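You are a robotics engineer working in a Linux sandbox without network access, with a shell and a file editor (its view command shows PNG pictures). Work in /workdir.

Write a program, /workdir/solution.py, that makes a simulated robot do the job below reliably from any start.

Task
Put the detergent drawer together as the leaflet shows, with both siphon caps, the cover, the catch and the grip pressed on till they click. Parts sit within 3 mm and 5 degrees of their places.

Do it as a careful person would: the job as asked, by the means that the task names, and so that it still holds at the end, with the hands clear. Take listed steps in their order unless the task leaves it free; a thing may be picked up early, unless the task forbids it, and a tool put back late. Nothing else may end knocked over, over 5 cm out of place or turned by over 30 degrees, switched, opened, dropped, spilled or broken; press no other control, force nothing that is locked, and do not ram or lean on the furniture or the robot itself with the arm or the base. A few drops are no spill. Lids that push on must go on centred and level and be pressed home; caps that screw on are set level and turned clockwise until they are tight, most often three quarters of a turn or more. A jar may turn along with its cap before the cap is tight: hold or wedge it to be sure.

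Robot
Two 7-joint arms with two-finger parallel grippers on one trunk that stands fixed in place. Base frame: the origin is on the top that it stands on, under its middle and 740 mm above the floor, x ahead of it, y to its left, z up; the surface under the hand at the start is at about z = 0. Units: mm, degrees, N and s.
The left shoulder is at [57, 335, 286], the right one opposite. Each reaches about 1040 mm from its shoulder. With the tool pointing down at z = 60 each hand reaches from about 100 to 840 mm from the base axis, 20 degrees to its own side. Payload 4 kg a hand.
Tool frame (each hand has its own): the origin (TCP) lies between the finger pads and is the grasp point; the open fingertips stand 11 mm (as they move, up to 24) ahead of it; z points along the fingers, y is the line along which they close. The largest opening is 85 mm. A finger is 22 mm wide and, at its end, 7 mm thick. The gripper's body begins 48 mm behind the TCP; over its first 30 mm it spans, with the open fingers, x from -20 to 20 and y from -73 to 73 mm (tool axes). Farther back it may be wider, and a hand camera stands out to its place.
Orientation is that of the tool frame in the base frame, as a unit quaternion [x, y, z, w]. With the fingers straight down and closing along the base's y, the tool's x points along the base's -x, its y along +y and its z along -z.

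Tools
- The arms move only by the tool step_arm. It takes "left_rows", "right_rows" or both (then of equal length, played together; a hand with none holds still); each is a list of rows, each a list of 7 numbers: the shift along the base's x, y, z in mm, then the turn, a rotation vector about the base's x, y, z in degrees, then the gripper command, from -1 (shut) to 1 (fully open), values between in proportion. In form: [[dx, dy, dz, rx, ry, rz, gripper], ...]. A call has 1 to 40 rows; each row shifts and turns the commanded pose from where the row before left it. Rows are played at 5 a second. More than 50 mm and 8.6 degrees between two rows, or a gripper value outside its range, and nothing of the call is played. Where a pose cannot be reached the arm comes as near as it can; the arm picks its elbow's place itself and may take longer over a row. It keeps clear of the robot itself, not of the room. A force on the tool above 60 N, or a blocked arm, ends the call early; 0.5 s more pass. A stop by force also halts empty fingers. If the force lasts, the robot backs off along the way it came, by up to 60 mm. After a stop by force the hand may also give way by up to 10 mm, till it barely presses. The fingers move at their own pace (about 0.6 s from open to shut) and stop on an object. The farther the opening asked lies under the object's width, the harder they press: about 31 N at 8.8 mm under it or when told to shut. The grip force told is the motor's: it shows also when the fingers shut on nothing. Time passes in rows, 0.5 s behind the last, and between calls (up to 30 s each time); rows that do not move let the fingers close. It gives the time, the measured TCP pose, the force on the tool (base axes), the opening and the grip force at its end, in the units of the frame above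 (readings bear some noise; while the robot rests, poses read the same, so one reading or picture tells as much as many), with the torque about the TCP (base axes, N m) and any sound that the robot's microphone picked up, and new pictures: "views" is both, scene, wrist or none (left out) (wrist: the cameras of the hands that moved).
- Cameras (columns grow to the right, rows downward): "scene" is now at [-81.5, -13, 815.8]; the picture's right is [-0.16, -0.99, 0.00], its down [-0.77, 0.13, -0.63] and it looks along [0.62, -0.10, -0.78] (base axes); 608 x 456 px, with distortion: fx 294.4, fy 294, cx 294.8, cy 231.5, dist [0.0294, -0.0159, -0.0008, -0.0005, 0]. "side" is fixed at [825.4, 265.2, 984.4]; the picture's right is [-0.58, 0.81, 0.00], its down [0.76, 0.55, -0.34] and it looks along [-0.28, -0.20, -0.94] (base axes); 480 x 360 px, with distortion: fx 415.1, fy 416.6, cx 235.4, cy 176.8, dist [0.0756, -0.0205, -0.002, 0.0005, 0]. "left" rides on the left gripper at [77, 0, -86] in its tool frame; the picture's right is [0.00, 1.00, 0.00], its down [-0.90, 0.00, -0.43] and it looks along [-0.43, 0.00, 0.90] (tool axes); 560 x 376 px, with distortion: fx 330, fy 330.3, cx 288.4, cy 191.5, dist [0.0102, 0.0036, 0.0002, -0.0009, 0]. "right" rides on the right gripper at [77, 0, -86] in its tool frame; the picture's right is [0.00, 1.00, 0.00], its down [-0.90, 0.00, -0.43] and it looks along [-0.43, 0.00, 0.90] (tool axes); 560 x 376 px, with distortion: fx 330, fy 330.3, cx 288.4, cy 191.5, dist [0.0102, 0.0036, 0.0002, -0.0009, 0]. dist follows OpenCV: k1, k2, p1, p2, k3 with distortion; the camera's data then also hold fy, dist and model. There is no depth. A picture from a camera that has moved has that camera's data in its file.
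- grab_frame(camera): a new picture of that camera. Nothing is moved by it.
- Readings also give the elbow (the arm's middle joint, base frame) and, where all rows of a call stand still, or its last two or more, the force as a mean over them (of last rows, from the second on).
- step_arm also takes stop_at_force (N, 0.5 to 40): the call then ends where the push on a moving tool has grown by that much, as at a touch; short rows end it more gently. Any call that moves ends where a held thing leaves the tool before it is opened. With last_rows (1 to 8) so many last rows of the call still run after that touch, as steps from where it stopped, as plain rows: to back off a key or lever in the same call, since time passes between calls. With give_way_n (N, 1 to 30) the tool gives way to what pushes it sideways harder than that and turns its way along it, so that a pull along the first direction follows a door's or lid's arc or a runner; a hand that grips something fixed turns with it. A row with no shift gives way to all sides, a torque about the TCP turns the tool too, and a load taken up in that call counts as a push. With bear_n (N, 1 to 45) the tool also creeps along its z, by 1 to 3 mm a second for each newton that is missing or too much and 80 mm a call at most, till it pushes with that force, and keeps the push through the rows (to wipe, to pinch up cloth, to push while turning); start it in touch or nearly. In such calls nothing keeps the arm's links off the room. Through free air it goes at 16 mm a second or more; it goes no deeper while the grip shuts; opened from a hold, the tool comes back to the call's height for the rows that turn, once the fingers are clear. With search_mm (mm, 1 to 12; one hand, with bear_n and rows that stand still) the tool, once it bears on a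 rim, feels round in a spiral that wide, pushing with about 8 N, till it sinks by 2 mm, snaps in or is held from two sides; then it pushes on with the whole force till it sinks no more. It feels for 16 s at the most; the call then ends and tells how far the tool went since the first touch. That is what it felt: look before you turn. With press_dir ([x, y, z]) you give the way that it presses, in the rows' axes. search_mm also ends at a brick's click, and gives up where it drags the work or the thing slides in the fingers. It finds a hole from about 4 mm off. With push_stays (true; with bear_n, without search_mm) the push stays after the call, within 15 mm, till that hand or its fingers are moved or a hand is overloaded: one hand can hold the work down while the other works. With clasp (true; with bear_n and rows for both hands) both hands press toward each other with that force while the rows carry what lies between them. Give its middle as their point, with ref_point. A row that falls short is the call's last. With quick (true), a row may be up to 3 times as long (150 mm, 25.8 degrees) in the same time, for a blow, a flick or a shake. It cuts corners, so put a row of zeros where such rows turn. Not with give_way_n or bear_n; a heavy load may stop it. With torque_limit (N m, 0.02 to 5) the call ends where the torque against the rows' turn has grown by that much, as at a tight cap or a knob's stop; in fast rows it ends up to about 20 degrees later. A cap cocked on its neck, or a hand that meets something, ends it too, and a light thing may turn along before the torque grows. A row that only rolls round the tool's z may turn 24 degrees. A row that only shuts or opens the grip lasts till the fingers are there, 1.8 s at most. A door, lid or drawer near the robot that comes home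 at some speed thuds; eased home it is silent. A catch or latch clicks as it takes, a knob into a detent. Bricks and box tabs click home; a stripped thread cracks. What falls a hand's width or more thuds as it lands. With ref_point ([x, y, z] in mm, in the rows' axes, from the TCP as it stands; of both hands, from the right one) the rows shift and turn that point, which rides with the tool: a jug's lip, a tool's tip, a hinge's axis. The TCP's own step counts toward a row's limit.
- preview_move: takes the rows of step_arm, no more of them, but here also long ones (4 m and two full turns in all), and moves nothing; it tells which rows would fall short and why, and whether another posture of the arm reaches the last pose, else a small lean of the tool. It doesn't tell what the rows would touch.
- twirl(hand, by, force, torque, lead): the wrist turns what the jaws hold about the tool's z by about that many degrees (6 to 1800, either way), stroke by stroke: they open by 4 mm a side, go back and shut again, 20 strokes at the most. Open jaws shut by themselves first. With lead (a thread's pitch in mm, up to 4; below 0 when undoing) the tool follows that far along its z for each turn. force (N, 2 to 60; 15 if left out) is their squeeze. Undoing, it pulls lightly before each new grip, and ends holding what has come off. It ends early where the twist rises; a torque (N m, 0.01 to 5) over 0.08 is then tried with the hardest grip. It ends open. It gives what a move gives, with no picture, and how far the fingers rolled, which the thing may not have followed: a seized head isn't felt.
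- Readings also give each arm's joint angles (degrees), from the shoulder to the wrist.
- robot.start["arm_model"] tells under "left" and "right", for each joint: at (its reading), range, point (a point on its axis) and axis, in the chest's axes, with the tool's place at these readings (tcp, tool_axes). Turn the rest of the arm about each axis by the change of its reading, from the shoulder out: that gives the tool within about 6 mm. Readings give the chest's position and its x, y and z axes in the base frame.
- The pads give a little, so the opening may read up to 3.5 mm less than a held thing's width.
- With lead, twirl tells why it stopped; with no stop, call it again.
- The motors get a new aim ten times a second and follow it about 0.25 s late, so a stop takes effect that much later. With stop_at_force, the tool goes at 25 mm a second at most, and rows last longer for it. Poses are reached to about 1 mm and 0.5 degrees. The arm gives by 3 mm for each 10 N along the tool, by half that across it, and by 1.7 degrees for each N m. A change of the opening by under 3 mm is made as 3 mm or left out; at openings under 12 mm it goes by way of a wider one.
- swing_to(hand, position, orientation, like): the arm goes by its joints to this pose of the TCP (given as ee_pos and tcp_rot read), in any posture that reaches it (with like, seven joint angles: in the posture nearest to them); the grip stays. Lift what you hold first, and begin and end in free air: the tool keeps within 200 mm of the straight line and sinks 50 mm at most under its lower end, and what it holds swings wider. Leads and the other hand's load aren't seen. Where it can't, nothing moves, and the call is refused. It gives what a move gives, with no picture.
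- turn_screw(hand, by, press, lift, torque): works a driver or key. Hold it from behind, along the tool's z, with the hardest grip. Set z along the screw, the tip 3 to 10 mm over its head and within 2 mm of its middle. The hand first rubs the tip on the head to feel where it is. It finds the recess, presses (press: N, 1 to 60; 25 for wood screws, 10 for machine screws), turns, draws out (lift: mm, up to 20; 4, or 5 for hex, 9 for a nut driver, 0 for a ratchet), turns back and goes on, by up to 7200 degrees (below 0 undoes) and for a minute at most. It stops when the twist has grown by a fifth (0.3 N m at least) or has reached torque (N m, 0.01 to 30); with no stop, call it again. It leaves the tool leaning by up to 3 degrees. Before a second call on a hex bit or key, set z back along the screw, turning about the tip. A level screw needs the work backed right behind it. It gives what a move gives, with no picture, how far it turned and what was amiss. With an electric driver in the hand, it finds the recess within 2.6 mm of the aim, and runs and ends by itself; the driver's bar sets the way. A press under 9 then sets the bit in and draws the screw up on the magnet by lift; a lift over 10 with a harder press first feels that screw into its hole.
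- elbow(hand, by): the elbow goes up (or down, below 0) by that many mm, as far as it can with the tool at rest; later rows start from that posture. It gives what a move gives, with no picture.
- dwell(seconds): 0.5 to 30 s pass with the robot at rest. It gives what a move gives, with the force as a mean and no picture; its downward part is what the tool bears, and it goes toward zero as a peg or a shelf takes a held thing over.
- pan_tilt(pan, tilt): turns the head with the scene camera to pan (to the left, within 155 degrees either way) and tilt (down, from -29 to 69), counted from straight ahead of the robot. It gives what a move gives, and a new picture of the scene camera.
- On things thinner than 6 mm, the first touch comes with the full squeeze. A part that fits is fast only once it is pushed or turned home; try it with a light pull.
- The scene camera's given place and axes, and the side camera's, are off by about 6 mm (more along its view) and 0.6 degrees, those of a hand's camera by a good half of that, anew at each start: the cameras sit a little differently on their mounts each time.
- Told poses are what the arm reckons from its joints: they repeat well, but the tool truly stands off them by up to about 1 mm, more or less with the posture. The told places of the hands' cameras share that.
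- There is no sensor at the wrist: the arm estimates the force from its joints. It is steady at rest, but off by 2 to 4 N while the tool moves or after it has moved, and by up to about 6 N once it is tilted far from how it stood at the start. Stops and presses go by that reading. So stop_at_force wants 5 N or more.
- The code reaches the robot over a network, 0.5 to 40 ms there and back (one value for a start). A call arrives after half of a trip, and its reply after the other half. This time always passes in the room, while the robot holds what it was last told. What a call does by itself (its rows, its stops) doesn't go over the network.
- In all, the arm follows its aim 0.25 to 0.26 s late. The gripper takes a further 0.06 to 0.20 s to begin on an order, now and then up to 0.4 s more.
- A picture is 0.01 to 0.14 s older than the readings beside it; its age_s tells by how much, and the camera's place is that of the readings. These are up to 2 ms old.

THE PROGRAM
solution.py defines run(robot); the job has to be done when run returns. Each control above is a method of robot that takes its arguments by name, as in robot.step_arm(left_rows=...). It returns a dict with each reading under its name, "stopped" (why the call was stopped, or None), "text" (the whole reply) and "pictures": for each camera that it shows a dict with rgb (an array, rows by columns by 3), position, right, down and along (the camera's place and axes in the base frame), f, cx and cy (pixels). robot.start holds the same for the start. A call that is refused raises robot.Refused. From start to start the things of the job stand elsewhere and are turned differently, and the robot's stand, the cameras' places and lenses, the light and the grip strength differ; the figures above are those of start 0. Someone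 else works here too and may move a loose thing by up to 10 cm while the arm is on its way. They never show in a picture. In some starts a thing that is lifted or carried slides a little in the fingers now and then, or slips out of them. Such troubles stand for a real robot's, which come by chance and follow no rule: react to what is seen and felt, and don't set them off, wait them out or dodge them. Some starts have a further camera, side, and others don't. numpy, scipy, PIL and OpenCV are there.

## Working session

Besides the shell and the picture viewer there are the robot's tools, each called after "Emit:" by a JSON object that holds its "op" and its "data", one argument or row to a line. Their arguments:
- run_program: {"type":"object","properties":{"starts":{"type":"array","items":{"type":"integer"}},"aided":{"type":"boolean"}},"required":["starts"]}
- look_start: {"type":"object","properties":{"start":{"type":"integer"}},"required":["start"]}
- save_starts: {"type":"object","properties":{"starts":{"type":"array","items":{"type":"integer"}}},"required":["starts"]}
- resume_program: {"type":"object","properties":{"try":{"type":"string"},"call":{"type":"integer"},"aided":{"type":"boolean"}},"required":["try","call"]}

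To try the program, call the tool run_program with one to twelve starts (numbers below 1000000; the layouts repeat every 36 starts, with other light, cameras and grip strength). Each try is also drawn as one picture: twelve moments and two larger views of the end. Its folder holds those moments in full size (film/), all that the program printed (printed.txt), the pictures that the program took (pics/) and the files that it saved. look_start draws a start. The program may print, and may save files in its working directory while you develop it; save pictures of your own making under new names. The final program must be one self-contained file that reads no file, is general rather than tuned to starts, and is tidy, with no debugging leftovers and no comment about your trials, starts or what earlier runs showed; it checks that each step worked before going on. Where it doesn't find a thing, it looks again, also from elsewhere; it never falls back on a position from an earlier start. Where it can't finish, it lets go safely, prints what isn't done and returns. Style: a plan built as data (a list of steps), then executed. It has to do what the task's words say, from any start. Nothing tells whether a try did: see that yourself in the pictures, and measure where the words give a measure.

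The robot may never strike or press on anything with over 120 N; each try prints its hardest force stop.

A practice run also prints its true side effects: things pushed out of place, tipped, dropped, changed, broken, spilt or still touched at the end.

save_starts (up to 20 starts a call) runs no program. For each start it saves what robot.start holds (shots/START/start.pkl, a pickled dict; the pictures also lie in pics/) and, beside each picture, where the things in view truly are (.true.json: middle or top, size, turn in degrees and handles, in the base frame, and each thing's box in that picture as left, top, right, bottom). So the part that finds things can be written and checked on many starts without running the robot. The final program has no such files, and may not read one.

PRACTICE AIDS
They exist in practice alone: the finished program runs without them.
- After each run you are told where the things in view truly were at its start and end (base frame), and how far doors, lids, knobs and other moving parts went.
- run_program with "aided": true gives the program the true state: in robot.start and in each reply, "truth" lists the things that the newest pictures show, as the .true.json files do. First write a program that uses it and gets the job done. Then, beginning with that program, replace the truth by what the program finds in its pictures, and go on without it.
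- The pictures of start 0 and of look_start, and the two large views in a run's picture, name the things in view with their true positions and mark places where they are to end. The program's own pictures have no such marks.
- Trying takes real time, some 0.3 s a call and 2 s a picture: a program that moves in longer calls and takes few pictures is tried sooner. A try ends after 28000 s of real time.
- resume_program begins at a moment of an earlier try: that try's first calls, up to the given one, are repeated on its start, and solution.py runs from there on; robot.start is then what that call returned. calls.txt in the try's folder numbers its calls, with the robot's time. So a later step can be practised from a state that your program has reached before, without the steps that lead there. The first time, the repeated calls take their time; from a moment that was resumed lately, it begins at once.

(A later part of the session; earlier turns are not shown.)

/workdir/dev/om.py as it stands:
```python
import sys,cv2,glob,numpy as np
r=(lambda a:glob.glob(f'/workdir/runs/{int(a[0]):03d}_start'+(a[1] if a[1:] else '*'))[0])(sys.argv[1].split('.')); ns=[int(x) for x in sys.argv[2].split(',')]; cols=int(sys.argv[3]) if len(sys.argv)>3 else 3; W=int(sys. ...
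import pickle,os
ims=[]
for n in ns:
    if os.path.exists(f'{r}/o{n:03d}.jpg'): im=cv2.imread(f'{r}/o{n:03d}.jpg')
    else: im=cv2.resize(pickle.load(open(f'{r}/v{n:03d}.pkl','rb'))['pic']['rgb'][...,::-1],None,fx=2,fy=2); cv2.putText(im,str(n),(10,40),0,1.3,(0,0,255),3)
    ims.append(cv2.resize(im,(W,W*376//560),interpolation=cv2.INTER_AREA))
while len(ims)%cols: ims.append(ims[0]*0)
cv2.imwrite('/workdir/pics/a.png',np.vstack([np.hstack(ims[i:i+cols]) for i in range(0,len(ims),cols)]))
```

```bash
cd /workdir && cat src/h_job.py
```

```text
# ---------------------------------------------------------------- skills

GOOD = 0.6         # the share of a thing's edges that has to show
ATTEMPTS = 8       # how often a step is taken up again
PRESS_FORCES = 18, 27, 36, 45

# The moves along and about the axes that are searched, for a part between the pads and for a thing on the table.
IN_HAND = np.arange(-12, 12.1, 1), [0], np.arange(-6, 21.1, 1.5), [0], np.arange(-21, 21.1, 1), [0]
ON_TABLE = np.arange(-12, 12.1, 1), np.arange(-12, 12.1, 1), (-2, 0, 2), [0], [0], np.arange(-4.5, 4.6, 0.75)


def direction(azimuth, tilt):
    """Downward, tilted toward an azimuth."""
    return about_z(azimuth) @ about_y(-tilt) @ (0, 0, -1)


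def levelled(kind, T):
    """T turned about the thing's middle into the rest that it is nearest to, if it is near one."""
    for rest in kind.rests:
        for up in (rest[2, :3], -rest[2, :3]):
            if angle(T[2, :3], up) < 3:
                middle = pose(*apply(T, kind.shape.middle))
                return middle @ pose(0, 0, 0, *np.degrees(np.cross(T[:3, :3] @ up, (0, 0, 1)))) @ inverse(middle) @ T
    return T


def flipped(kind, T):
    return T @ pose(*kind.shape.middle) @ pose(rx=180) @ pose(*-kind.shape.middle)


def apart(A, B, point):
    """How far a point of a thing, and by what angle the thing, is moved from pose A to pose B."""
    return norm(apply(A, point) - apply(B, point)), norm(turn_between(A, B))


class Job:
    """The things that the robot can do; each raises Failed if it did not work."""

    def __init__(self, robot):
        self.rig, scene = Rig(robot), robot.start["pictures"]["scene"]
        self.room = Room(self.rig.arms, View(scene, camera_pose(scene)))
        self.arm = self.rig.arms[0]
        self.things, self.seats, self.avoid = {}, {}, []
        for arm in self.rig.arms:
            self.view(arm, robot.start["pictures"][arm.name])

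    # ------------------------------------------------------------ getting about

    def hand(self, arm):
        """Balls that fill the hand and what it holds, in the tool's frame."""
        if arm.hold:
            return np.vstack([gripper_balls(arm.opening, arm.opening), placed(load_balls(arm.hold.thing.kind), arm.hold.seen)])
        return gripper_balls(max(arm.opening, arm.asked), min(arm.opening, arm.asked))

    def way(self, arm, joints):
        """The postures of a clear way to joints, if need be by way of higher ones; or None."""
        route = functools.partial(self.room.route, arm, hand=self.hand(arm), but=[arm.hold and arm.hold.thing], loaded=bool(arm.hold))
        high, higher = ([arm.chain.lifted(q, height) for q in (arm.joints, joints)] for height in (150, 300))
        parked = self.room.parked(arm)
        for stops in ([], high, higher, [parked], [high[0], parked, high[1]], [higher[0], parked, higher[1]]):
            if all(arm.chain.slack(q) > 0 for q in stops):
                legs = list(itertools.takewhile(bool, itertools.starmap(route, itertools.pairwise([arm.joints, *stops, joints]))))
                if len(legs) > len(stops):
                    return sum(legs, [])
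        note("no way", arm.joints, joints)  #DBG
        return None

    def travel(self, arm, joints):
        postures = self.way(arm, joints)
        if postures is None:
            raise Failed(f"the {arm.name} arm finds no clear way")
        for posture in postures:
            self.rig.swing(arm, posture)

    def park(self, arm):
        if abs(arm.joints - self.room.parked(arm)).max() > 10:
            self.travel(arm, self.room.parked(arm))

    def go(self, arm, joints, opening=None):
        """Parks the other arm and takes this one to a posture, where it opens to opening."""
        if arm is not self.arm:
            self.park(self.arm)
            self.arm = arm
        if opening is not None and opening < arm.asked:
            self.rig.set_fingers(arm, opening)
        hold = arm.hold
        try:
            self.travel(arm, joints)
        except Failed:
            if arm.hold is hold:
                self.avoid.append((arm, arm.chain.forward(joints)[0]))
            raise
        if opening is not None:
            self.rig.set_fingers(arm, opening)

    def back_off(self):
        """Raises the working hand out of whatever it is close to."""
        arm = self.arm
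        balls = placed(self.hand(arm), arm.tool)
        if min(self.room.gap(balls, [arm.hold and arm.hold.thing]), (balls @ (0, 0, 1, -1)).min()) < 20:
            self.rig.step(arm, raised(arm.tool, 45), 5, stop_at_force=25)

    # ------------------------------------------------------------ looking

    def view(self, arm, picture=None):
        picture = picture or self.rig.picture(arm)
        view = View(picture, arm.tool @ arm.camera, (finger_shape(arm.opening), arm.tool))
        if arm.table is None:
            arm.table = commonest_tint(view, self.room.top[::3], self.room.tint)
        view.table = arm.table
        record(view, arm)  #DBG
        return view

    def look_at(self, target, distances, directions, opening=60):
        """A view of target along the first of directions that a hand can take; a hand that holds a part looks itself."""
        hold, options = self.arm.hold, []
        for (k, along), distance, arm in itertools.product(enumerate(directions), distances, [self.arm] if hold else self.rig.arms):
            aim = Rotation.align_vectors([along], [(0, 0, 1)])[0].as_rotvec(degrees=True)
            for roll in range(0, 360, 30):
                tool = pose(*(target - distance * along), *aim) @ pose(rz=roll) @ inverse(NOMINAL_CAMERA)
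                joints = arm.chain.posture(tool, 0)
                if joints is not None and tilt(tool) < 65:
                    effort = abs(joints - arm.joints).max() / 40 + 2 * SWITCH_COST * (arm is not self.arm) + tilt(tool) / 15
                    options.append((4 * k + 4 * distances.index(distance) + effort, arm, tool))
        hand = (self.hand(self.arm) if hold else gripper_balls(opening, opening)) + (0, 0, 0, 10)
        for _, arm, tool in sorted(options, key=lambda option: option[0]):
            postures = not shunned(self.avoid, arm, tool) and self.room.posture(arm, tool, hand, but=[hold and hold.thing])
            if postures and self.way(arm, postures[0]):
                self.go(arm, postures[0], None if hold else opening)
                return self.view(arm)
        raise Failed("no hand can take the view that is needed")

    def look_down(self, target, distance):
        outward = heading(target)
        return self.look_at(target, [distance, 1.25 * distance], [direction(outward + a, t) for a, t in
                                                                  ((0, 0), (0, 15), (180, 15), (0, 30), (180, 30), (0, 45))], 85)

    def scan(self, offset=0):
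        """Views of the whole table within reach."""
        targets = [(190, 150), (190, -130), (470, -130), (750, -130), (750, 150), (470, 150)]
        return [self.look_down((u + offset) * self.room.along + (w + offset / 2) * self.room.across, 480 - abs(offset)) for u, w in targets]

    def with_riders(self, thing):
        """A thing, and all that moves with it."""
        riders = [part for part, seat in self.seats.items() if seat.on == thing.name]
        riders += [part for part in self.things.values() if thing.kind is STAND and part.kind in (COMB, FLAP) and part not in self.seats]
        return [thing] + [rider for part in riders for rider in self.with_riders(part)]

    def detect(self, thing, views, centre, extent, rests):
        """The best fit of a thing in views, among the others whose places are known; or None."""
        left_out = self.with_riders(thing) + [t for t in self.room.things if t.astray]
        others = [t for t in self.room.things if t not in left_out and t.pose is not None]
        among, fits = self.room.shapes(left_out), []
        if thing.kind in (COMB, FLAP):
            fits += [settle(thing.kind, self.things["stand"].pose @ pose(x, 0, 5), views, among) for x in (-25, 25)]
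            rests = [rest for rest in rests if rest[2, 2] < 0.9]
        fits += search(thing.kind, rests, views, centre, extent, among, self.room.edges)
        fits = [f for f in fits if f.support > GOOD and not any(
            t.kind.shape.distance(apply(inverse(t.pose) @ f.pose, thing.kind.shape.middle[None]))[0] < 2 for t in others)]
        note("detect", thing.name, [(round(float(f.support), 2), int(f.score), apply(f.pose, thing.kind.shape.middle).round()) for f in sorted(fits, key=lambda f: -f.score)][:3])  #DBG
        return max(fits, key=lambda f: f.score, default=None)

    def survey(self, wanted):
        """Parks the arms, then finds each of the wanted things (name, kind, how it lies) and what else is in the way."""
        for arm in self.rig.arms:
            self.rig.swing(arm, self.room.parked(arm))
        for name, kind, _ in wanted:
            self.things[name] = Thing(name, kind)
        self.room.things += self.things.values()
        views = []
        for offset in (0, 90, -90):
            views += self.scan(offset)
            for name, kind, rest in wanted:
                thing = self.things[name]
                if thing.pose is None and (kind not in (COMB, FLAP) or self.things["stand"].pose is not None):
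                    found = self.detect(thing, views, 480 * self.room.along, 560, kind.rests if offset else [kind.rests[rest]])
                    thing.pose = found and levelled(kind, found.pose)
            missing = [name for name, thing in self.things.items() if thing.pose is None]
            if not missing:
                break
        else:
            raise Failed("not found: " + ", ".join(missing))
        self.room.walls = [max(self.room.walls, key=lambda wall: wall[0] @ self.things["leaflet"].middle)]
        self.room.map_clutter(views)
        overlay(views, self.room.shapes(), self.room)  #DBG

    def relocate(self, thing):
        """Finds a thing that is no longer where it was: from here, from above, then anywhere."""
        centre = thing.middle * (1, 1, 0)
        looks = [(lambda: [self.view(self.arm)], 130), (lambda: [self.look_down(centre, 330)], 220), (self.scan, 600), (lambda: self.scan(90), 600)]
        for look, extent in looks:
            views = look()
            if thing.kind in (COMB, FLAP):
                stand = self.things["stand"]
                found = self.detect(stand, views, stand.middle * (1, 1, 0), 130, STAND.rests)
                stand.pose = found.pose if found else stand.pose
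            found = self.detect(thing, views, centre, extent, thing.kind.rests)
            overlay(views, [(thing.kind.shape, found.pose)] if found else [])  #DBG
            if found:
                self.put(thing, levelled(thing.kind, found.pose))
                thing.astray = thing.socket_seen = False
                return
        raise Failed(f"the {thing.name} is nowhere to be seen")

    def put(self, thing, T):
        """Notes where a thing is, and with it what has been fitted to it."""
        thing.pose = T
        for part, seat in self.seats.items():
            if seat.on == thing.name:
                self.put(part, T @ seat.pose)

    def miss(self, thing, why="is not where it was"):
        """Notes that a thing, with whatever it is fitted to, has to be looked for; gives the failure."""
        whole = thing
        while whole in self.seats:
            whole = self.things[self.seats[whole].on]
        whole.astray = True
        return Failed(f"the {thing.name} {why}")

    def sight(self, thing, view):
        """Corrects the pose of a loose part, and tells its ends apart if one of them shows."""
        found = settle(thing.kind, thing.pose, [view], self.room.shapes([thing]))
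        note("sight", thing.name, round(found.support, 2), int(found.length), (found.pose - thing.pose)[:3, 3], turn_between(thing.pose, found.pose))  #DBG
        overlay([view], [(thing.kind.shape, found.pose)])  #DBG
        if found.support < GOOD:
            raise self.miss(thing)
        thing.pose = levelled(thing.kind, found.pose)
        for T in (thing.pose, flipped(thing.kind, thing.pose)) * bool(thing.kind.socket):
            darkness = hollow(thing.kind, T, view)
            if darkness is not None:
                note("hole", darkness)  #DBG
                thing.pose, thing.socket_seen = T if darkness > 0.25 else flipped(thing.kind, T), True

    def find_socket(self, thing):
        """Looks at an end of a part that lies on its side, to tell which one has the socket."""
        axis = heading(thing.pose[:3, 2])
        directions = [direction(axis + end + aside, tilt) for tilt, aside in ((45, 0), (36, 0), (45, 25), (45, -25)) for end in (0, 180)]
        self.sight(thing, self.look_at(thing.middle, [150, 190], directions))
        if not thing.socket_seen:
            self.avoid.append((self.arm, self.arm.tool))
            raise Failed(f"the socket of the {thing.name} was not seen")

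    def measure_hold(self, arm, view):
        """Finds how the part sits in the fingers, by the edges that have come along since the last look; tells if it has."""
        hold, steady = arm.hold, copy.copy(view)
        steady.earlier, hold.image = [hold.image], view.image
        pinch = np.array([0, 0, fingertip(arm.opening) - 8])
        found = fit_widely(hold.thing.kind.shape, arm.tool @ hold.settled, steady, (0.25, 0.1, 0.6, 0.15, 0.3, 0.15), arm.tool @ pose(*pinch), IN_HAND)
        change = inverse(pose(*pinch)) @ inverse(arm.tool) @ found.pose @ inverse(hold.taken) @ pose(*pinch)  #DBG
        note("in hand", round(found.support, 2), int(found.length), arm.opening, change[:3, 3], turn_between(np.eye(4), change))  #DBG
        if found.support < 0.5:
            return False
        hold.thing.pose, hold.seen = found.pose, inverse(arm.tool) @ found.pose
        if max(apart(inverse(hold.settled), inverse(hold.seen), pinch)) > 3:
            hold.settled = hold.seen
        hold.poor |= max(apart(inverse(hold.taken), inverse(hold.seen), pinch)) > 10 and hold.thing.kind not in (COMB, FLAP)
        return True

    def measure(self, base, view):
        """Corrects the pose of a thing that others are fitted to."""
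        shape = base.kind.shape
        found = fit_widely(shape, base.pose, view, (3, 3, 1.5, 0.4, 0.4, 2), base.pose @ pose(*shape.middle), ON_TABLE, self.room.shapes([base]))
        note("measure", base.name, round(found.support, 2), int(found.length), (found.pose - base.pose)[:3, 3], turn_between(base.pose, found.pose))  #DBG
        overlay([view], [(shape, found.pose)] + [(a.hold.thing.kind.shape, a.hold.thing.pose) for a in self.rig.arms if a.hold])  #DBG
        if found.support < GOOD:
            raise self.miss(base)
        self.put(base, found.pose)

    # ------------------------------------------------------------ handling

    def take(self, thing, move):
        arm, planned = move.arm, thing.pose
        self.go(arm, move.take.back, min(move.width + SPREAD, 85))
        self.sight(thing, self.view(arm))
        if max(apart(planned, thing.pose, thing.kind.shape.middle)) > 9:
            raise Failed(f"the {thing.name} lies otherwise than planned")
        goal = thing.pose @ move.grasp
        self.rig.step(arm, goal @ pose(z=-30))
        stopped = self.rig.step(arm, goal @ pose(z=-8), 5, stop_at_force=10) or self.rig.step(arm, goal, 2, stop_at_force=10)
        there = not stopped or norm((arm.tool - goal)[:3, 3]) < 2.5
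        if there:
            self.rig.set_fingers(arm, 0)
        note("gripped", arm.opening, move.width, (inverse(goal) @ arm.tool)[:3, 3], arm.force)  #DBG
        if not (there and max(move.width - 4, 1) < arm.opening < move.width + 2.5):
            self.let_go(arm, move.width + SPREAD - arm.opening)
            raise self.miss(thing, "was not gripped")
        taken = shifted(inverse(move.grasp), (inverse(arm.tool) @ goal)[:3, 3] * (1, 0, 1))
        arm.hold = Hold(thing, arm.opening, taken, taken, taken)
        self.view(arm)  #DBG
        self.rig.step(arm, raised(arm.tool, 20), 5, stop_at_force=20)
        self.rig.step(arm, raised(goal, LIFT))
        arm.hold.image = self.view(arm).image

    def let_go(self, arm, spread):
        arm.hold = None
        self.rig.set_fingers(arm, min(arm.opening + spread, 85))
        self.rig.step(arm, arm.tool @ pose(z=-APPROACH), 10)

    def set_down(self, arm, target):
        thing = arm.hold.thing
        for height in (50, 30):
            seen = self.measure_hold(arm, self.view(arm))
            goal = target @ inverse(arm.hold.seen)
            self.rig.step(arm, raised(goal, height if not seen else 25))
            if seen:
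                break
        stopped = self.rig.step(arm, raised(goal, 7), 3, stop_at_force=8)
        if stopped and seen:
            self.avoid.append((arm, goal))
            raise Failed(f"something is in the way of the {thing.name}")
        if not stopped:
            self.rig.step(arm, raised(goal, -5), 1, stop_at_force=5)
        note("set down", (arm.tool - goal)[:3, 3], arm.force)  #DBG
        self.let_go(arm, SPREAD)
        thing.pose, thing.astray = target, not seen

    def line_up(self, arm, base, place, mouth):
        """Brings the held part just above its guide, looking and correcting; gives the tool's pose for the seat."""
        hold = arm.hold
        for look in range(5):
            view = self.view(arm)
            seen = self.measure_hold(arm, view)
            self.measure(base, view)
            if hold.poor:
                raise Failed(f"the {hold.thing.name} has slid in the fingers")
            target = base.pose @ place
            goal, off = target @ inverse(hold.seen), norm((inverse(target) @ hold.thing.pose)[:2, 3])
            note("off", off)  #DBG
            self.rig.step(arm, shifted(goal, (mouth + (25 + 15 * (look % 2) if not seen else 5 if look else 12)) * target[:3, 2]), 8)
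            if seen and look and off < 1.5:
                return goal
        hold.poor = True
        raise Failed(f"the {hold.thing.name} could not be lined up")

    def insert(self, arm, seat, target):
        """Lowers the held part into its guide, feeling for it where it stands on the rim, and lets go."""
        thing, base = arm.hold.thing, self.things[seat.on]
        place, entered = inverse(base.pose) @ target, max(seat.mouth - 10, seat.mouth / 2 + 0.75)
        for _ in range(3):
            goal = self.line_up(arm, base, place, seat.mouth)
            self.rig.step(arm, shifted(goal, -4 * base.pose[:3, 2]), 1.5, stop_at_force=8)
            note("pushed", (arm.tool - goal)[:3, 3], arm.force, self.rig.clicks)  #DBG
            if (arm.tool - goal)[2, 3] > entered:
                self.rig.bear(arm, 12, search_mm=4)
                note("searched", (arm.tool - goal)[:3, 3], arm.force, self.rig.clicks)  #DBG
            elif (arm.tool - goal)[2, 3] > seat.loose + 3:
                self.rig.bear(arm, 12)
                note("borne", (arm.tool - goal)[:3, 3], arm.force, self.rig.clicks)  #DBG
            height = (arm.tool - goal)[2, 3]
            if height < entered:
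                arm.hold, self.seats[thing] = None, seat
                self.put(base, base.pose)
                self.let_go(arm, 0.6 * SPREAD)
                return height
            self.rig.step(arm, raised(arm.tool, 25), 5)
        arm.hold.poor = True
        raise Failed(f"the {thing.name} does not go in")

    def press(self, thing, forces):
        """Presses on the middle of a part's top with the closed fingertips, harder till it clicks; gives its height over the seat."""
        top = apply(thing.pose, (0, 0, thing.kind.shape.high[2]))
        options = []
        for arm, yaw, lean in itertools.product(self.rig.arms, range(0, 360, 15), (0, 10, -10, 20, -20, 30, -30)):
            tool = pose(*top, rz=yaw) @ pose(ry=180 + lean) @ pose(-7 * np.sign(lean), 0, -fingertip(0))
            cost = reach_cost(arm, tool[None])[0] + (lean / 5) ** 2 + norm(turn_between(arm.tool, tool)) / 30 + 20 * (arm is not self.arm)
            options += [(cost, arm, tool)] * bool(cost < np.inf)
        for _, arm, tool in sorted(options, key=lambda option: option[0]):
            postures = not shunned(self.avoid, arm, tool) and self.room.posture(arm, tool, gripper_balls(0, 0), [raised(tool, 55)], [thing])
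            if postures:
                break
        else:
            raise Failed(f"no hand can press on the {thing.name}")
        self.go(arm, postures[1], 0)
        planned, clicks = thing.pose, self.rig.clicks
        self.measure(self.things[self.seats[thing].on], self.view(arm))
        tool = thing.pose @ inverse(planned) @ tool
        self.rig.step(arm, raised(tool, 40))
        if self.rig.step(arm, raised(tool, 8), 3, stop_at_force=6) or self.rig.step(arm, raised(tool, -8), 1.5, stop_at_force=6):
            note("touched", (arm.tool - tool)[:3, 3], arm.force, self.rig.clicks)  #DBG
            for force in forces:
                if self.rig.clicks == clicks and (force == forces[0] or (arm.tool - tool)[2, 3] < 6):
                    self.rig.bear(arm, force)
                    note("pressed", force, (arm.tool - tool)[:3, 3], arm.force, self.rig.clicks)  #DBG
        height = (arm.tool - tool)[2, 3]
        self.rig.step(arm, raised(tool, 55), 10)
        return height

    def in_seat(self, thing):
        """Whether the part shows in its seat, from here or from above."""
        base = self.things[self.seats[thing].on]
        for look in (lambda: self.view(self.arm), lambda: self.look_down(thing.middle, 220)):
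            view = look()
            self.measure(base, view)
            found = fit(thing.kind.shape, thing.pose, [view], (1, 1, 0.3, 0.5, 0.5, 1), reaches=(5, 3, 2), among=self.room.shapes([thing]))
            note("check", found.support, int(found.length), (inverse(thing.pose) @ found.pose)[:3, 3], turn_between(thing.pose, found.pose))  #DBG
            overlay([view], [(thing.kind.shape, found.pose)])  #DBG
            shift, turn = apart(thing.pose, found.pose, thing.kind.shape.middle)
            if found.support > 0.7 and shift < 3 and turn < 5:
                return True
        return False

    def carry(self, thing, seat):
        """Takes a part one move nearer to its seat; gives the height at which it was let go there."""
        if thing.kind.socket and not thing.socket_seen and not self.arm.hold and abs(thing.pose[2, 2]) < 0.7:
            self.find_socket(thing)
        move = Planner(self.room, thing, self.things[seat.on], seat, self.arm, self.avoid).next_move()
        note("MOVE", thing.name, move.arm.name, round(tilt(thing.pose @ move.grasp)), round(tilt(move.target @ move.grasp)), move.width, move.seated, move.target[:3, 3])  #DBG
        if move.take:
            self.take(thing, move)
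        self.go(move.arm, move.leave.up)
        return self.insert(move.arm, seat, move.target) if move.seated else self.set_down(move.arm, move.target)

    def mount(self, name, seat):
        """Brings a part to its seat and presses it home."""
        thing, clicks, height = self.things[name], self.rig.clicks, 0
        self.avoid = []
        for attempt in range(ATTEMPTS):
            try:
                if attempt:
                    self.back_off()
                for other in self.things.values():
                    if other.astray:
                        self.relocate(other)
                for _ in range(3):
                    if thing not in self.seats:
                        height = self.carry(thing, seat)
                if thing not in self.seats:
                    raise Failed(f"the {name} has not got to its seat")
                if seat.click and self.rig.clicks == clicks:
                    height = self.press(thing, PRESS_FORCES)
                elif not seat.click and height > 2.5:
                    height = self.press(thing, PRESS_FORCES[:1])
                if self.rig.clicks > clicks if seat.click else abs(height) < 5 and self.in_seat(thing):
                    return
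                del self.seats[thing]
                raise self.miss(thing, "is not home")
            except Failed as failure:
                note("TROUBLE", failure)  #DBG
                if attempt == ATTEMPTS - 1:
                    raise

    def clear_hands(self):
        """Puts down what is still held, and parks the arms."""
        self.avoid = []
        for _ in range(ATTEMPTS):
            with contextlib.suppress(Failed):
                self.back_off()
                if self.arm.hold:
                    thing = self.arm.hold.thing
                    self.arm.hold.poor = True
                    move = Planner(self.room, thing, thing, Seat(thing.name, pose(), 0, 0), self.arm, self.avoid).next_move()
                    self.go(move.arm, move.leave.up)
                    self.set_down(move.arm, move.target)
                for arm in self.rig.arms:
                    self.park(arm)
                return
```

```bash
cd /workdir && cat dev/lg.sh dev/ed.py dev/dbg.py dev/lib.py dev/t17.py; ls dev runs | head -120
```

```text
#!/bin/bash
# usage: lg.sh RUN [brief]
for d in /workdir/runs/$(printf %03d ${1%%.*})_start$( [[ $1 == *.* ]] && echo ${1#*.} || echo '*'); do echo "== $(basename $d)"
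if [ "$2" = all ]; then cut -c1-220 $d/log.txt
elif [ "$2" = mid ]; then grep -v "(view\|detect" $d/log.txt | cut -c1-200
else grep -A12 Traceback $d/log.txt | cut -c1-200; grep "TROUBLE\|searched\|borne\|refused\|no way\|>>\|END" $d/log.txt | grep -v "None snap\|it sank and" | cut -c1-200; echo "snaps: $(grep -c 'snap' $d/log.txt) moves: $(grep -c MOVE $d/log.txt)"; fi; done
def sub(p, a, b):
    s=open(p).read(); assert s.count(a)==1, (p,s.count(a),a); open(p,'w').write(s.replace(a,b))
def between(p, a, b, new):
    s=open(p).read(); i=s.index(a); j=s.index(b,i+1) if b else len(s); open(p,'w').write(s[:i]+new+s[j:])
A,B,C,V,E,F,G,H,I=['/workdir/src/'+n+'.py' for n in 'a_geom b_parts c_kin d_vision e_rig f_room g_planner h_job i_plan'.split()]


import pickle, time, traceback
np.set_printoptions(precision=2, suppress=True, linewidth=220)
_D = dict(calls=0, pics=0, clock=0, n=0, views=[])
def note(*a):
    with open('log.txt', 'a') as f:
        print(f"[{_D['calls']} {_D['clock']:.0f}s]", *[round(float(x), 2) if isinstance(x, (float, np.floating)) else x for x in a], file=f)
def trace(tool, reply):
    _D['calls'] += 1; _D['clock'] = reply['clock']
    st = reply['stopped']
    if reply.get('heard') or (st and 'changed by as much' not in str(st)): note('  >>', tool, st, reply.get('heard'))
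def record(view, arm):
    view.number = _D['pics']; _D['pics'] += 1
    if view.number > 1: _D['calls'] += 1
    pickle.dump(dict(pic=view.lens, camera=arm.camera, table=arm.table, opening=arm.opening, arm=arm.name, tool=arm.tool, truth=_D.get('truth'), taken=arm.hold and arm.hold.taken, held=arm.hold and arm.hold.settled, load=arm.hold and arm.hold.thing.name), open(f'v{view.number:03d}.pkl', 'wb'))
    if arm.hold and _D.get('truth'):
        th = arm.hold.thing; c = apply(arm.tool @ arm.hold.taken, th.kind.shape.middle)
        t = min(_D['truth'], key=lambda t: norm(np.subtract(t.get('centre', (9e3, 0, 0)), c)))
        note('   TRUE', view.number, t['name'], 'tool', (np.array(t['centre']) - c) @ arm.tool[:3, :3], 'world', np.array(t['centre']) - c, 'tilt', t['tilt'], round(angle((arm.tool @ arm.hold.taken)[:3, 2], (0, 0, 1))), 'down', -arm.tool[2, :3])
class Spy:
    def __init__(self, robot): self._r = robot
    def __getattr__(self, n): return getattr(self._r, n)
    def grab_frame(self, **k):
        r = self._r.grab_frame(**k); t = r.get('truth'); _D['truth'] = t['things'] if isinstance(t, dict) else t; return r
def overlay(views, items, room=None):
    for view in views:
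        f = 2; im = cv2.resize(np.asarray(view.lens['rgb'])[..., ::-1], None, fx=f, fy=f, interpolation=cv2.INTER_CUBIC)
        for sh, T in items:
            idx = sh.seen_from(apply(inverse(T), view.eye))
            if len(idx):
                for u, v in ((view.pixels(apply(T, sh.points[idx])) + .5) * f - .5).clip(-100, 5000): cv2.circle(im, (int(u * 16), int(v * 16)), 14, (0, 255, 255), -1, cv2.LINE_AA, 4)
        cv2.putText(im, str(view.number), (10, 40), 0, 1.3, (0, 0, 255), 3)
        cv2.imwrite(f'o{view.number:03d}.jpg', im, [1, 88])
    note('  (view', *[v.number for v in views], ')')
    if room is not None: pickle.dump((room.from_clutter.astype('f2'), [(t.name, t.pose) for t in room.things], room.walls), open('room.pkl', 'wb'))
_run = run
def run(robot):
    t = time.process_time()
    try: _run(Spy(robot))
    except Exception: note(traceback.format_exc()); raise
    finally: note('END cpu', time.process_time() - t, 'pics', _D['pics'])
import glob,pickle,json,time,sys
for _f in sorted(glob.glob('/workdir/src/*.py')): exec(compile(open(_f).read(),_f,'exec'))
np.set_printoptions(precision=2,suppress=True,linewidth=200)
def draw(view,items,f=2,crop=True,m=25):
    im=cv2.resize(np.asarray(view.lens['rgb'])[...,::-1],None,fx=f,fy=f,interpolation=cv2.INTER_CUBIC); al=[]
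    for sh,T in items:
        idx=sh.seen_from(apply(inverse(T),view.eye)); uv=(view.pixels(apply(T,sh.points[idx]))+.5)*f-.5; al.append(uv)
        for u,v in uv.clip(-100,5000): cv2.circle(im,(int(u*16),int(v*16)),12,(0,255,255),-1,cv2.LINE_AA,4)
    if crop and al:
        uv=np.vstack(al); a=np.maximum(uv.min(0)-m,0).astype(int); b=np.maximum(uv.max(0)+m,a+5).astype(int); im=im[a[1]:b[1],a[0]:b[0]]
    return im
def tile(ims,W=1800):
    rows=[];cur=[];w=0
    for im in ims:
        if not im.size: continue
        if w+im.shape[1]>W and cur: rows.append(cur);cur=[];w=0
        cur.append(im[:,:W]);w+=cur[-1].shape[1]
    rows.append(cur); out=[]
    for r in rows:
        H=max(i.shape[0] for i in r); R=np.zeros((H,W,3),'u1'); x=0
        for i in r: R[:i.shape[0],x:x+i.shape[1]]=i; x+=i.shape[1]
        out.append(R)
    return np.vstack(out)
NAMES={'detergent drawer body':(BODY,4),'drawer front panel':(PANEL,-4),'drawer grip':(GRIP,0),'liquid flap':(FLAP,0),'powder comb':(COMB,0),'release catch':(CATCH,0),'siphon cap':(CAP,0),'slotted drying stand':(STAND,0),'softener cover':(COVER,0),'detergent drawer leaflet':(LEAFLET,0)}
def true_pose(t):
    k,dx=NAMES[t['name']]; T=pose(*t['centre'],rz=t['yaw'])
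    if k is CAP: return k,T@pose(ry=90)@pose(z=-19.5)
    return k,T@pose(-dx,0,-t['size'][2]/2)
def truth(s):
    th={}
    for f in sorted(glob.glob(f'/workdir/shots/{s}/pics/*.true.json')):
        for t in json.load(open(f))['things']:
            if t['name'] in NAMES: th[(t['name'],tuple(t['centre']))]=(t['name'],*true_pose(t))
    return list(th.values())
def start(s): return pickle.load(open(f'/workdir/shots/{s}/start.pkl','rb'))
STARTS=[i for i in range(36) if i!=26]
GRID=np.stack(np.meshgrid(np.arange(150,800,10),np.arange(-150,350,10),[0]),-1).reshape(-1,3).astype(float)
def handview(pic,M,w,table=None):
    v=View(pic,M,(finger_shape(w),camera_pose(pic)@inverse(NOMINAL_CAMERA))); v.table=commonest_tint(v,GRID) if table is None else table; return v
def loadpic(r,n):
    p=json.load(open(f'/workdir/runs/{r}/pics/{n}.json')); p['rgb']=cv2.imread(f'/workdir/runs/{r}/pics/{n}.png')[...,::-1].copy(); return p
def note(*a): print(*a)
def record(*a): pass
def overlay(*a): pass
def trace(*a): pass
def rundir(r): return (lambda a:glob.glob(f'/workdir/runs/{int(a[0]):03d}_start'+(a[1] if a[1:] else '*'))[0])(str(r).split('.'))
def runview(r,n):
    d=pickle.load(open(f'{rundir(r)}/v{n:03d}.pkl','rb')); v=View(d['pic'],d['tool']@d['camera'],(finger_shape(d['opening']),d['tool'])); v.table=d['table']; v.d=d; return v
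class R: pass
def runjob(r):
    o=R(); d=rundir(r); s=int(d.split('start')[1]); o.start=start(s%36); o.start['pictures']={c:loadpic(d.split('/')[-1],'000_'+c) for c in('left','right','scene')}; return Job(o),s
exec(open('/workdir/dev/lib.py').read())
note=lambda *a:None
for r in sys.argv[1:]:
    job,s=runjob(r); room=job.room; views=[runview(r,n) for n in range(2,8)]
    T0=[T for n,k,T in truth(s%36) if k is LEAFLET][0]; t=time.time()
    th=job.things['leaflet']=Thing('leaflet',LEAFLET); f=job.detect(th,views,480*room.along,560,LEAFLET.rests)
    print(r,f and (round(f.support,2),(f.pose-T0)[:3,3].round(1),turn_between(T0,f.pose).round(1)),round(time.time()-t,1),[round(o) for _,o in room.edges],[round(a.chain.shoulder@room.across) for a in room.arms])
dev:
ba1.py
ba2.py
ba3.py
ba4.py
ba5.py
col.py
crop.py
dbg.py
e1.py
e2.py
e3.py
e4.py
ed.py
explib.py
lg.sh
lib.py
model0.py
mont.py
om.py
ortho.py
slides.py
t1.py
t10.py
t11.py
t12.py
t13.py
t14.py
t15.py
t16.py
t17.py
t2.py
t3.py
t4.py
t5.py
t6.py
t7.py
t8.py
t9.py
tr.py
x1.pkl
x2.pkl
x3.pkl

runs:
002_start1
004_start0
005_start0
006_start0
007_start0
008_start4
009_start4
010_start4
011_start4
012_start3
012_start4
013_start4
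013_start5
014_start4
015_start4
016_start4
016_start5
017_start0
017_start1
017_start2
017_start3
017_start4
017_start5
018_start10
018_start11
018_start12
018_start13
018_start14
018_start15
018_start16
018_start17
018_start6
018_start7
018_start8
018_start9
```

```bash
cd /workdir && dev/lg.sh 18.11 mid | head -90
```

```text
== 018_start11
[21 42s] MOVE powder comb left 8 7 28 True [463.16  45.11   2.69]
[25 80s] sight powder comb 0.0 0 [0. 0. 0.] [0. 0. 0.]
[25 80s] TROUBLE the powder comb is not where it was
[27 81s] MOVE powder comb left 7 7 28 True [463.16  45.11   2.69]
[30 84s] sight powder comb 0.0 0 [0. 0. 0.] [0. 0. 0.]
[30 84s] TROUBLE the powder comb is not where it was
[36 91s] MOVE powder comb left 7 7 28 True [463.16  45.11   2.69]
[40 97s] sight powder comb 0.93 294 [-0.81 -0.15 -0.63] [ 0.13 -0.02  0.2 ]
[44 103s] gripped 28.1 28 [-0.73 -0.14 -0.22] [-0.2  0.6  2.8]
[46 104s]    TRUE 14 powder comb tool [ 0.48 -1.09 -1.  ] world [0.65 0.94 1.05] tilt 0 0 down [-0.14 -0.    0.99]
[50 108s]    TRUE 15 powder comb tool [ 0.15 -1.61 -1.38] world [0.46 1.55 1.38] tilt 1 0 down [-0.13 -0.    0.99]
[55 114s]    TRUE 16 powder comb tool [-0.25 -1.18 -1.41] world [1.07 0.66 1.37] tilt 0 0 down [-0.13  0.    0.99]
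[55 114s] in hand 0.74 371 28.1 [-0.02 -0.02  0.59] [ 0.05 -1.41 -0.03]
[55 114s] measure body 0.86 2225 [-0.6   0.44  0.78] [-0.15 -0.18 -0.19]
[55 114s] off 0.66
[58 119s]    TRUE 17 powder comb tool [ 0.06 -0.99 -1.4 ] world [0.94 0.33 1.39] tilt 1 1 down [-0.15  0.    0.99]
[58 119s] in hand 0.68 361 28.1 [-0.08 -0.04  0.64] [ 0.04 -1.57  0.03]
[58 119s] measure body 0.86 2144 [ 0.16 -0.03 -0.07] [-0.06 -0.18  0.05]
[58 119s] off 1.25
[60 131s] pushed [-0.39 -0.23 -1.75] [-2.4  0.5  3.4] 0
[64 135s] measure body 0.86 2352 [ 0.25 -1.22  0.26] [ 0.16 -0.03 -0.27]
[64 135s] check 0.62 260 [-0.15  0.04 -0.06] [0.11 0.19 0.16]
[68 143s] measure body 0.93 2410 [ 0.11  0.09 -0.  ] [ 0.09 -0.01  0.05]
[68 143s] check 0.8 203 [-0.6  -0.13  0.03] [-0.08  0.02  0.03]
[68 143s] MOVE liquid flap left 8 8 28 True [441.   157.05   3.85]
[72 153s] sight liquid flap 0.93 295 [-1.48  1.19 -0.17] [0.04 0.   0.22]
[76 159s] gripped 28.1 28 [-0.28  0.51  0.04] [-0.4 -0.8  0.6]
[78 160s]    TRUE 21 liquid flap tool [ 0.12 -0.95 -0.45] world [0.34 0.89 0.46] tilt 0 0 down [-0.13 -0.    0.99]
[82 163s]    TRUE 22 liquid flap tool [ 0.27 -1.46 -0.24] world [0.67 1.32 0.28] tilt 0 0 down [-0.12  0.    0.99]
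[86 170s]    TRUE 23 liquid flap tool [-0.71 -0.88 -1.06] world [0.7  0.99 0.97] tilt 0 0 down [-0.13  0.    0.99]
[86 170s] in hand 0.82 347 28.1 [ 0.02 -0.04  0.21] [ 0.02 -1.19  0.07]
[86 170s] measure body 0.95 2266 [-0.78  0.23 -0.06] [-0.18  0.09 -0.07]
[86 170s] off 0.92
[89 176s]    TRUE 24 liquid flap tool [-0.8  -0.93 -0.6 ] world [0.74 1.05 0.47] tilt 2 2 down [-0.16  0.01  0.99]
[89 176s] in hand 0.94 348 28.1 [-0.16 -0.05  0.1 ] [ 0.02 -0.92  0.09]
[89 176s] measure body 0.95 2263 [ 0.01 -0.1   0.17] [ 0.02 -0.07  0.05]
[89 176s] off 0.67
[91 188s] pushed [ 0.16 -0.17 -0.36] [-0.9  0.   2.9] 0
[95 192s] measure body 0.96 2386 [ 0.11 -0.75 -0.1 ] [ 0.03  0.06 -0.19]
[95 192s] check 0.64 252 [-0.82 -0.14 -0.07] [-0.6  -0.09 -0.21]
[99 200s] measure body 0.95 3365 [ 0.06  0.11 -0.62] [0.39 0.24 0.  ]
[99 200s] check 0.83 215 [-0.13 -0.    0.03] [0.05 0.   0.01]
[103 210s] sight first siphon cap 0.95 288 [-0.76  0.85  0.56] [0.12 0.01 0.38]
[103 210s] hole 0.05
[103 210s] MOVE first siphon cap left 0 0 18 False [525.   -94.5    8.97]
[107 219s] sight first siphon cap 0.94 202 [ 0.41 -1.43  0.53] [-0.06  0.   -0.04]
[111 224s] gripped 18.0 18 [ 0.25 -0.3  -0.04] [-0.3  0.3  2.4]
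[113 225s]    TRUE 29 siphon cap tool [-0.56 -1.07  0.22] world [ 1.03  0.61 -0.22] tilt 90 90 down [-0. -0.  1.]
[117 229s]    TRUE 30 siphon cap tool [-0.78 -0.25 -0.01] world [0.21 0.79 0.01] tilt 90 90 down [0.01 0.   1.  ]
[121 240s]    TRUE 31 siphon cap tool [ 0.83  0.31 -0.07] world [0.31 0.83 0.07] tilt 90 90 down [-0. -0.  1.]
[121 240s] in hand 0.96 126 18.0 [-0.33 -0.01  0.52] [0.   0.25 0.07]
[124 247s] set down [ 0.59 -0.35 -0.25] [0.7 0.9 0. ]
[126 250s] MOVE first siphon cap left 38 52 18 False [525. -75.   0.]
[131 270s] sight first siphon cap 0.96 205 [-2.8  -0.53  0.57] [-0.01  0.01 -0.13]
[135 275s] gripped 17.6 18 [ 0.52 -1.01 -0.81] [-1.8  0.9  2.4]
[137 276s]    TRUE 33 siphon cap tool [-0.53  0.21  0.06] world [-0.2   0.38 -0.37] tilt 89 90 down [-0.6 -0.   0.8]
[141 280s]    TRUE 34 siphon cap tool [-0.49 -0.01  0.7 ] world [ 0.   -0.04 -0.85] tilt 90 90 down [-0.61 -0.    0.79]
[149 293s]    TRUE 35 siphon cap tool [-0.56  0.99  1.14] world [ 1.24  1.   -0.25] tilt 1 0 down [0.79 0.   0.61]
[149 293s] in hand 0.73 166 17.6 [0.04 0.21 1.53] [-0.16 -0.09  0.12]
[152 300s] set down [ 0.74  1.06 -0.13] [-1.7 -1.   0.8]
[154 303s] MOVE first siphon cap left 0 0 18 True [403.25  14.09   2.57]
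[160 314s] sight first siphon cap 0.88 150 [-0.11  0.97 -1.19] [-0.39 -0.07 -0.  ]
[160 314s] hole 0.0
[164 319s] gripped 17.6 18 [ 0.3  -0.41  0.34] [-0.1 -0.4  1.5]
[166 320s]    TRUE 37 siphon cap tool [ 0.3   1.19 -1.59] world [0.35 1.17 1.6 ] tilt 0 0 down [-0. -0.  1.]
[170 324s]    TRUE 38 siphon cap tool [-0.45  1.15 -0.99] world [0.96 0.77 1.  ] tilt 0 0 down [-0. -0.  1.]
[174 331s]    TRUE 39 siphon cap tool [-0.72 -0.42 -0.79] world [0.64 0.54 0.79] tilt 0 0 down [ 0.01 -0.    1.  ]
[174 331s] in hand 0.94 127 17.6 [-0.23 -0.12 -0.25] [ 0.11 -0.13 -0.  ]
[174 331s] measure body 0.86 1991 [ 0.46 -0.25  0.52] [-0.35  0.03 -0.05]
[174 331s] off 0.87
[177 336s]    TRUE 40 siphon cap tool [-0.72 -0.08 -1.5 ] world [0.31 0.66 1.5 ] tilt 0 0 down [-0.  0.  1.]
[177 336s] in hand 0.86 127 17.6 [-0.27 -0.13 -0.13] [ 0.07 -0.22  0.  ]
[177 336s] measure body 0.85 1912 [0.   0.02 0.21] [ 0.01  0.04 -0.02]
[177 336s] off 0.48
[179 345s] pushed [-0.03 -0.1   0.27] [-2.   2.   9.9] 0
[185 352s] measure body 0.93 1685 [-0.32 -0.47 -0.38] [-0.07 -0.02 -0.06]
[188 360s] touched [0.13 0.25 1.61] [-0.1  0.9  2.2] 0
[189 362s] pressed 18 [0.33 0.05 1.21] [-3.5  4.3 17.9] 0
[190 364s]   >> step_arm None snap
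[190 364s] pressed 27 [ 0.53 -0.05  0.31] [-5.5  5.9 26.4] 1
[197 373s] sight second siphon cap 0.94 285 [ 0.96  1.6  -1.3 ] [-0.02  0.1  -0.23]
[197 373s] hole 0.34
[197 373s] MOVE second siphon cap left 38 52 18 False [ 325. -100.    0.]
[203 387s] sight second siphon cap 0.95 205 [ 0.44 -0.14  1.11] [ 0.01  0.02 -0.22]
[207 392s] gripped 18.0 18 [-0.07  0.58  0.12] [-1.   0.7  1.4]
[209 394s]    TRUE 44 siphon cap tool [-1.59  0.42  0.35] world [ 0.87  0.73 -1.25] tilt 90 90 down [-0.61 -0.    0.79]
[213 397s]    TRUE 45 siphon cap tool [-1.66 -0.22  0.91] world [ 0.79  0.01 -1.73] tilt 90 90 down [-0.61 -0.    0.79]
[220 407s]    TRUE 46 siphon cap tool [-0.74  0.2   0.81] world [1.   0.47 0.09] tilt 1 0 down [ 0.79 -0.    0.61]
[220 407s] in hand 0.96 156 18.0 [0.54 0.01 1.14] [-0.01 -8.09  0.01]
```

```bash
cd /workdir && head -30 runs/018_start11/log.txt | cut -c1-220; python dev/om.py 18.11 8,9,10,11,12,13 3 600
```

```text
[21 42s] detect leaflet [(0.88, 803, array([ 438., -292.,  132.]))]
[21 42s] detect body [(0.91, 2289, array([418., 112.,  25.])), (0.71, 1336, array([419., 105.,  25.]))]
[21 42s] detect stand [(0.85, 466, array([714.,  54.,   9.]))]
[21 42s] detect liquid flap [(0.93, 211, array([690.,  60.,  38.]))]
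[21 42s] detect powder comb [(0.74, 133, array([737.,  46.,  39.]))]
[21 42s] detect softener cover [(0.98, 692, array([578.,  95.,  13.]))]
[21 42s] detect front panel [(0.88, 535, array([223., 225.,  37.])), (0.79, 406, array([217., 220.,  37.]))]
[21 42s] detect release catch [(0.95, 167, array([452., -97.,   9.])), (0.93, 160, array([452., -98.,  10.])), (0.88, 134, array([452., -99.,  10.]))]
[21 42s] detect first siphon cap [(0.94, 210, array([501., -92.,   8.])), (0.94, 209, array([501., -92.,   8.])), (0.94, 208, array([501., -92.,   8.]))]
[21 42s] detect second siphon cap [(0.97, 157, array([ 302., -121.,   10.])), (0.96, 156, array([ 302., -121.,   10.])), (0.97, 144, array([ 302., -121.,   11.]))]
[21 42s] detect grip [(0.86, 364, array([217., -62.,   5.])), (0.75, 271, array([212., -61.,   7.])), (0.73, 247, array([223., -63.,   6.]))]
[21 42s]   (view 2 3 4 5 6 7 )
[21 42s] MOVE powder comb left 8 7 28 True [463.16  45.11   2.69]
[25 80s] sight powder comb 0.0 0 [0. 0. 0.] [0. 0. 0.]
[25 80s]   (view 8 )
[25 80s] TROUBLE the powder comb is not where it was
[27 81s] detect stand [(0.91, 268, array([713.,  55.,   8.]))]
[27 81s] detect powder comb [(0.96, 148, array([736.,  47.,  37.]))]
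[27 81s]   (view 9 )
[27 81s] MOVE powder comb left 7 7 28 True [463.16  45.11   2.69]
[30 84s] sight powder comb 0.0 0 [0. 0. 0.] [0. 0. 0.]
[30 84s]   (view 10 )
[30 84s] TROUBLE the powder comb is not where it was
[32 86s] detect stand [(0.91, 248, array([713.,  54.,   8.]))]
[32 86s] detect powder comb []
[32 86s]   (view 11 )
[36 91s] detect stand [(0.99, 209, array([713.,  55.,   9.]))]
[36 91s] detect powder comb [(0.97, 81, array([737.,  47.,  38.]))]
[36 91s]   (view 12 )
[36 91s] MOVE powder comb left 7 7 28 True [463.16  45.11   2.69]
```

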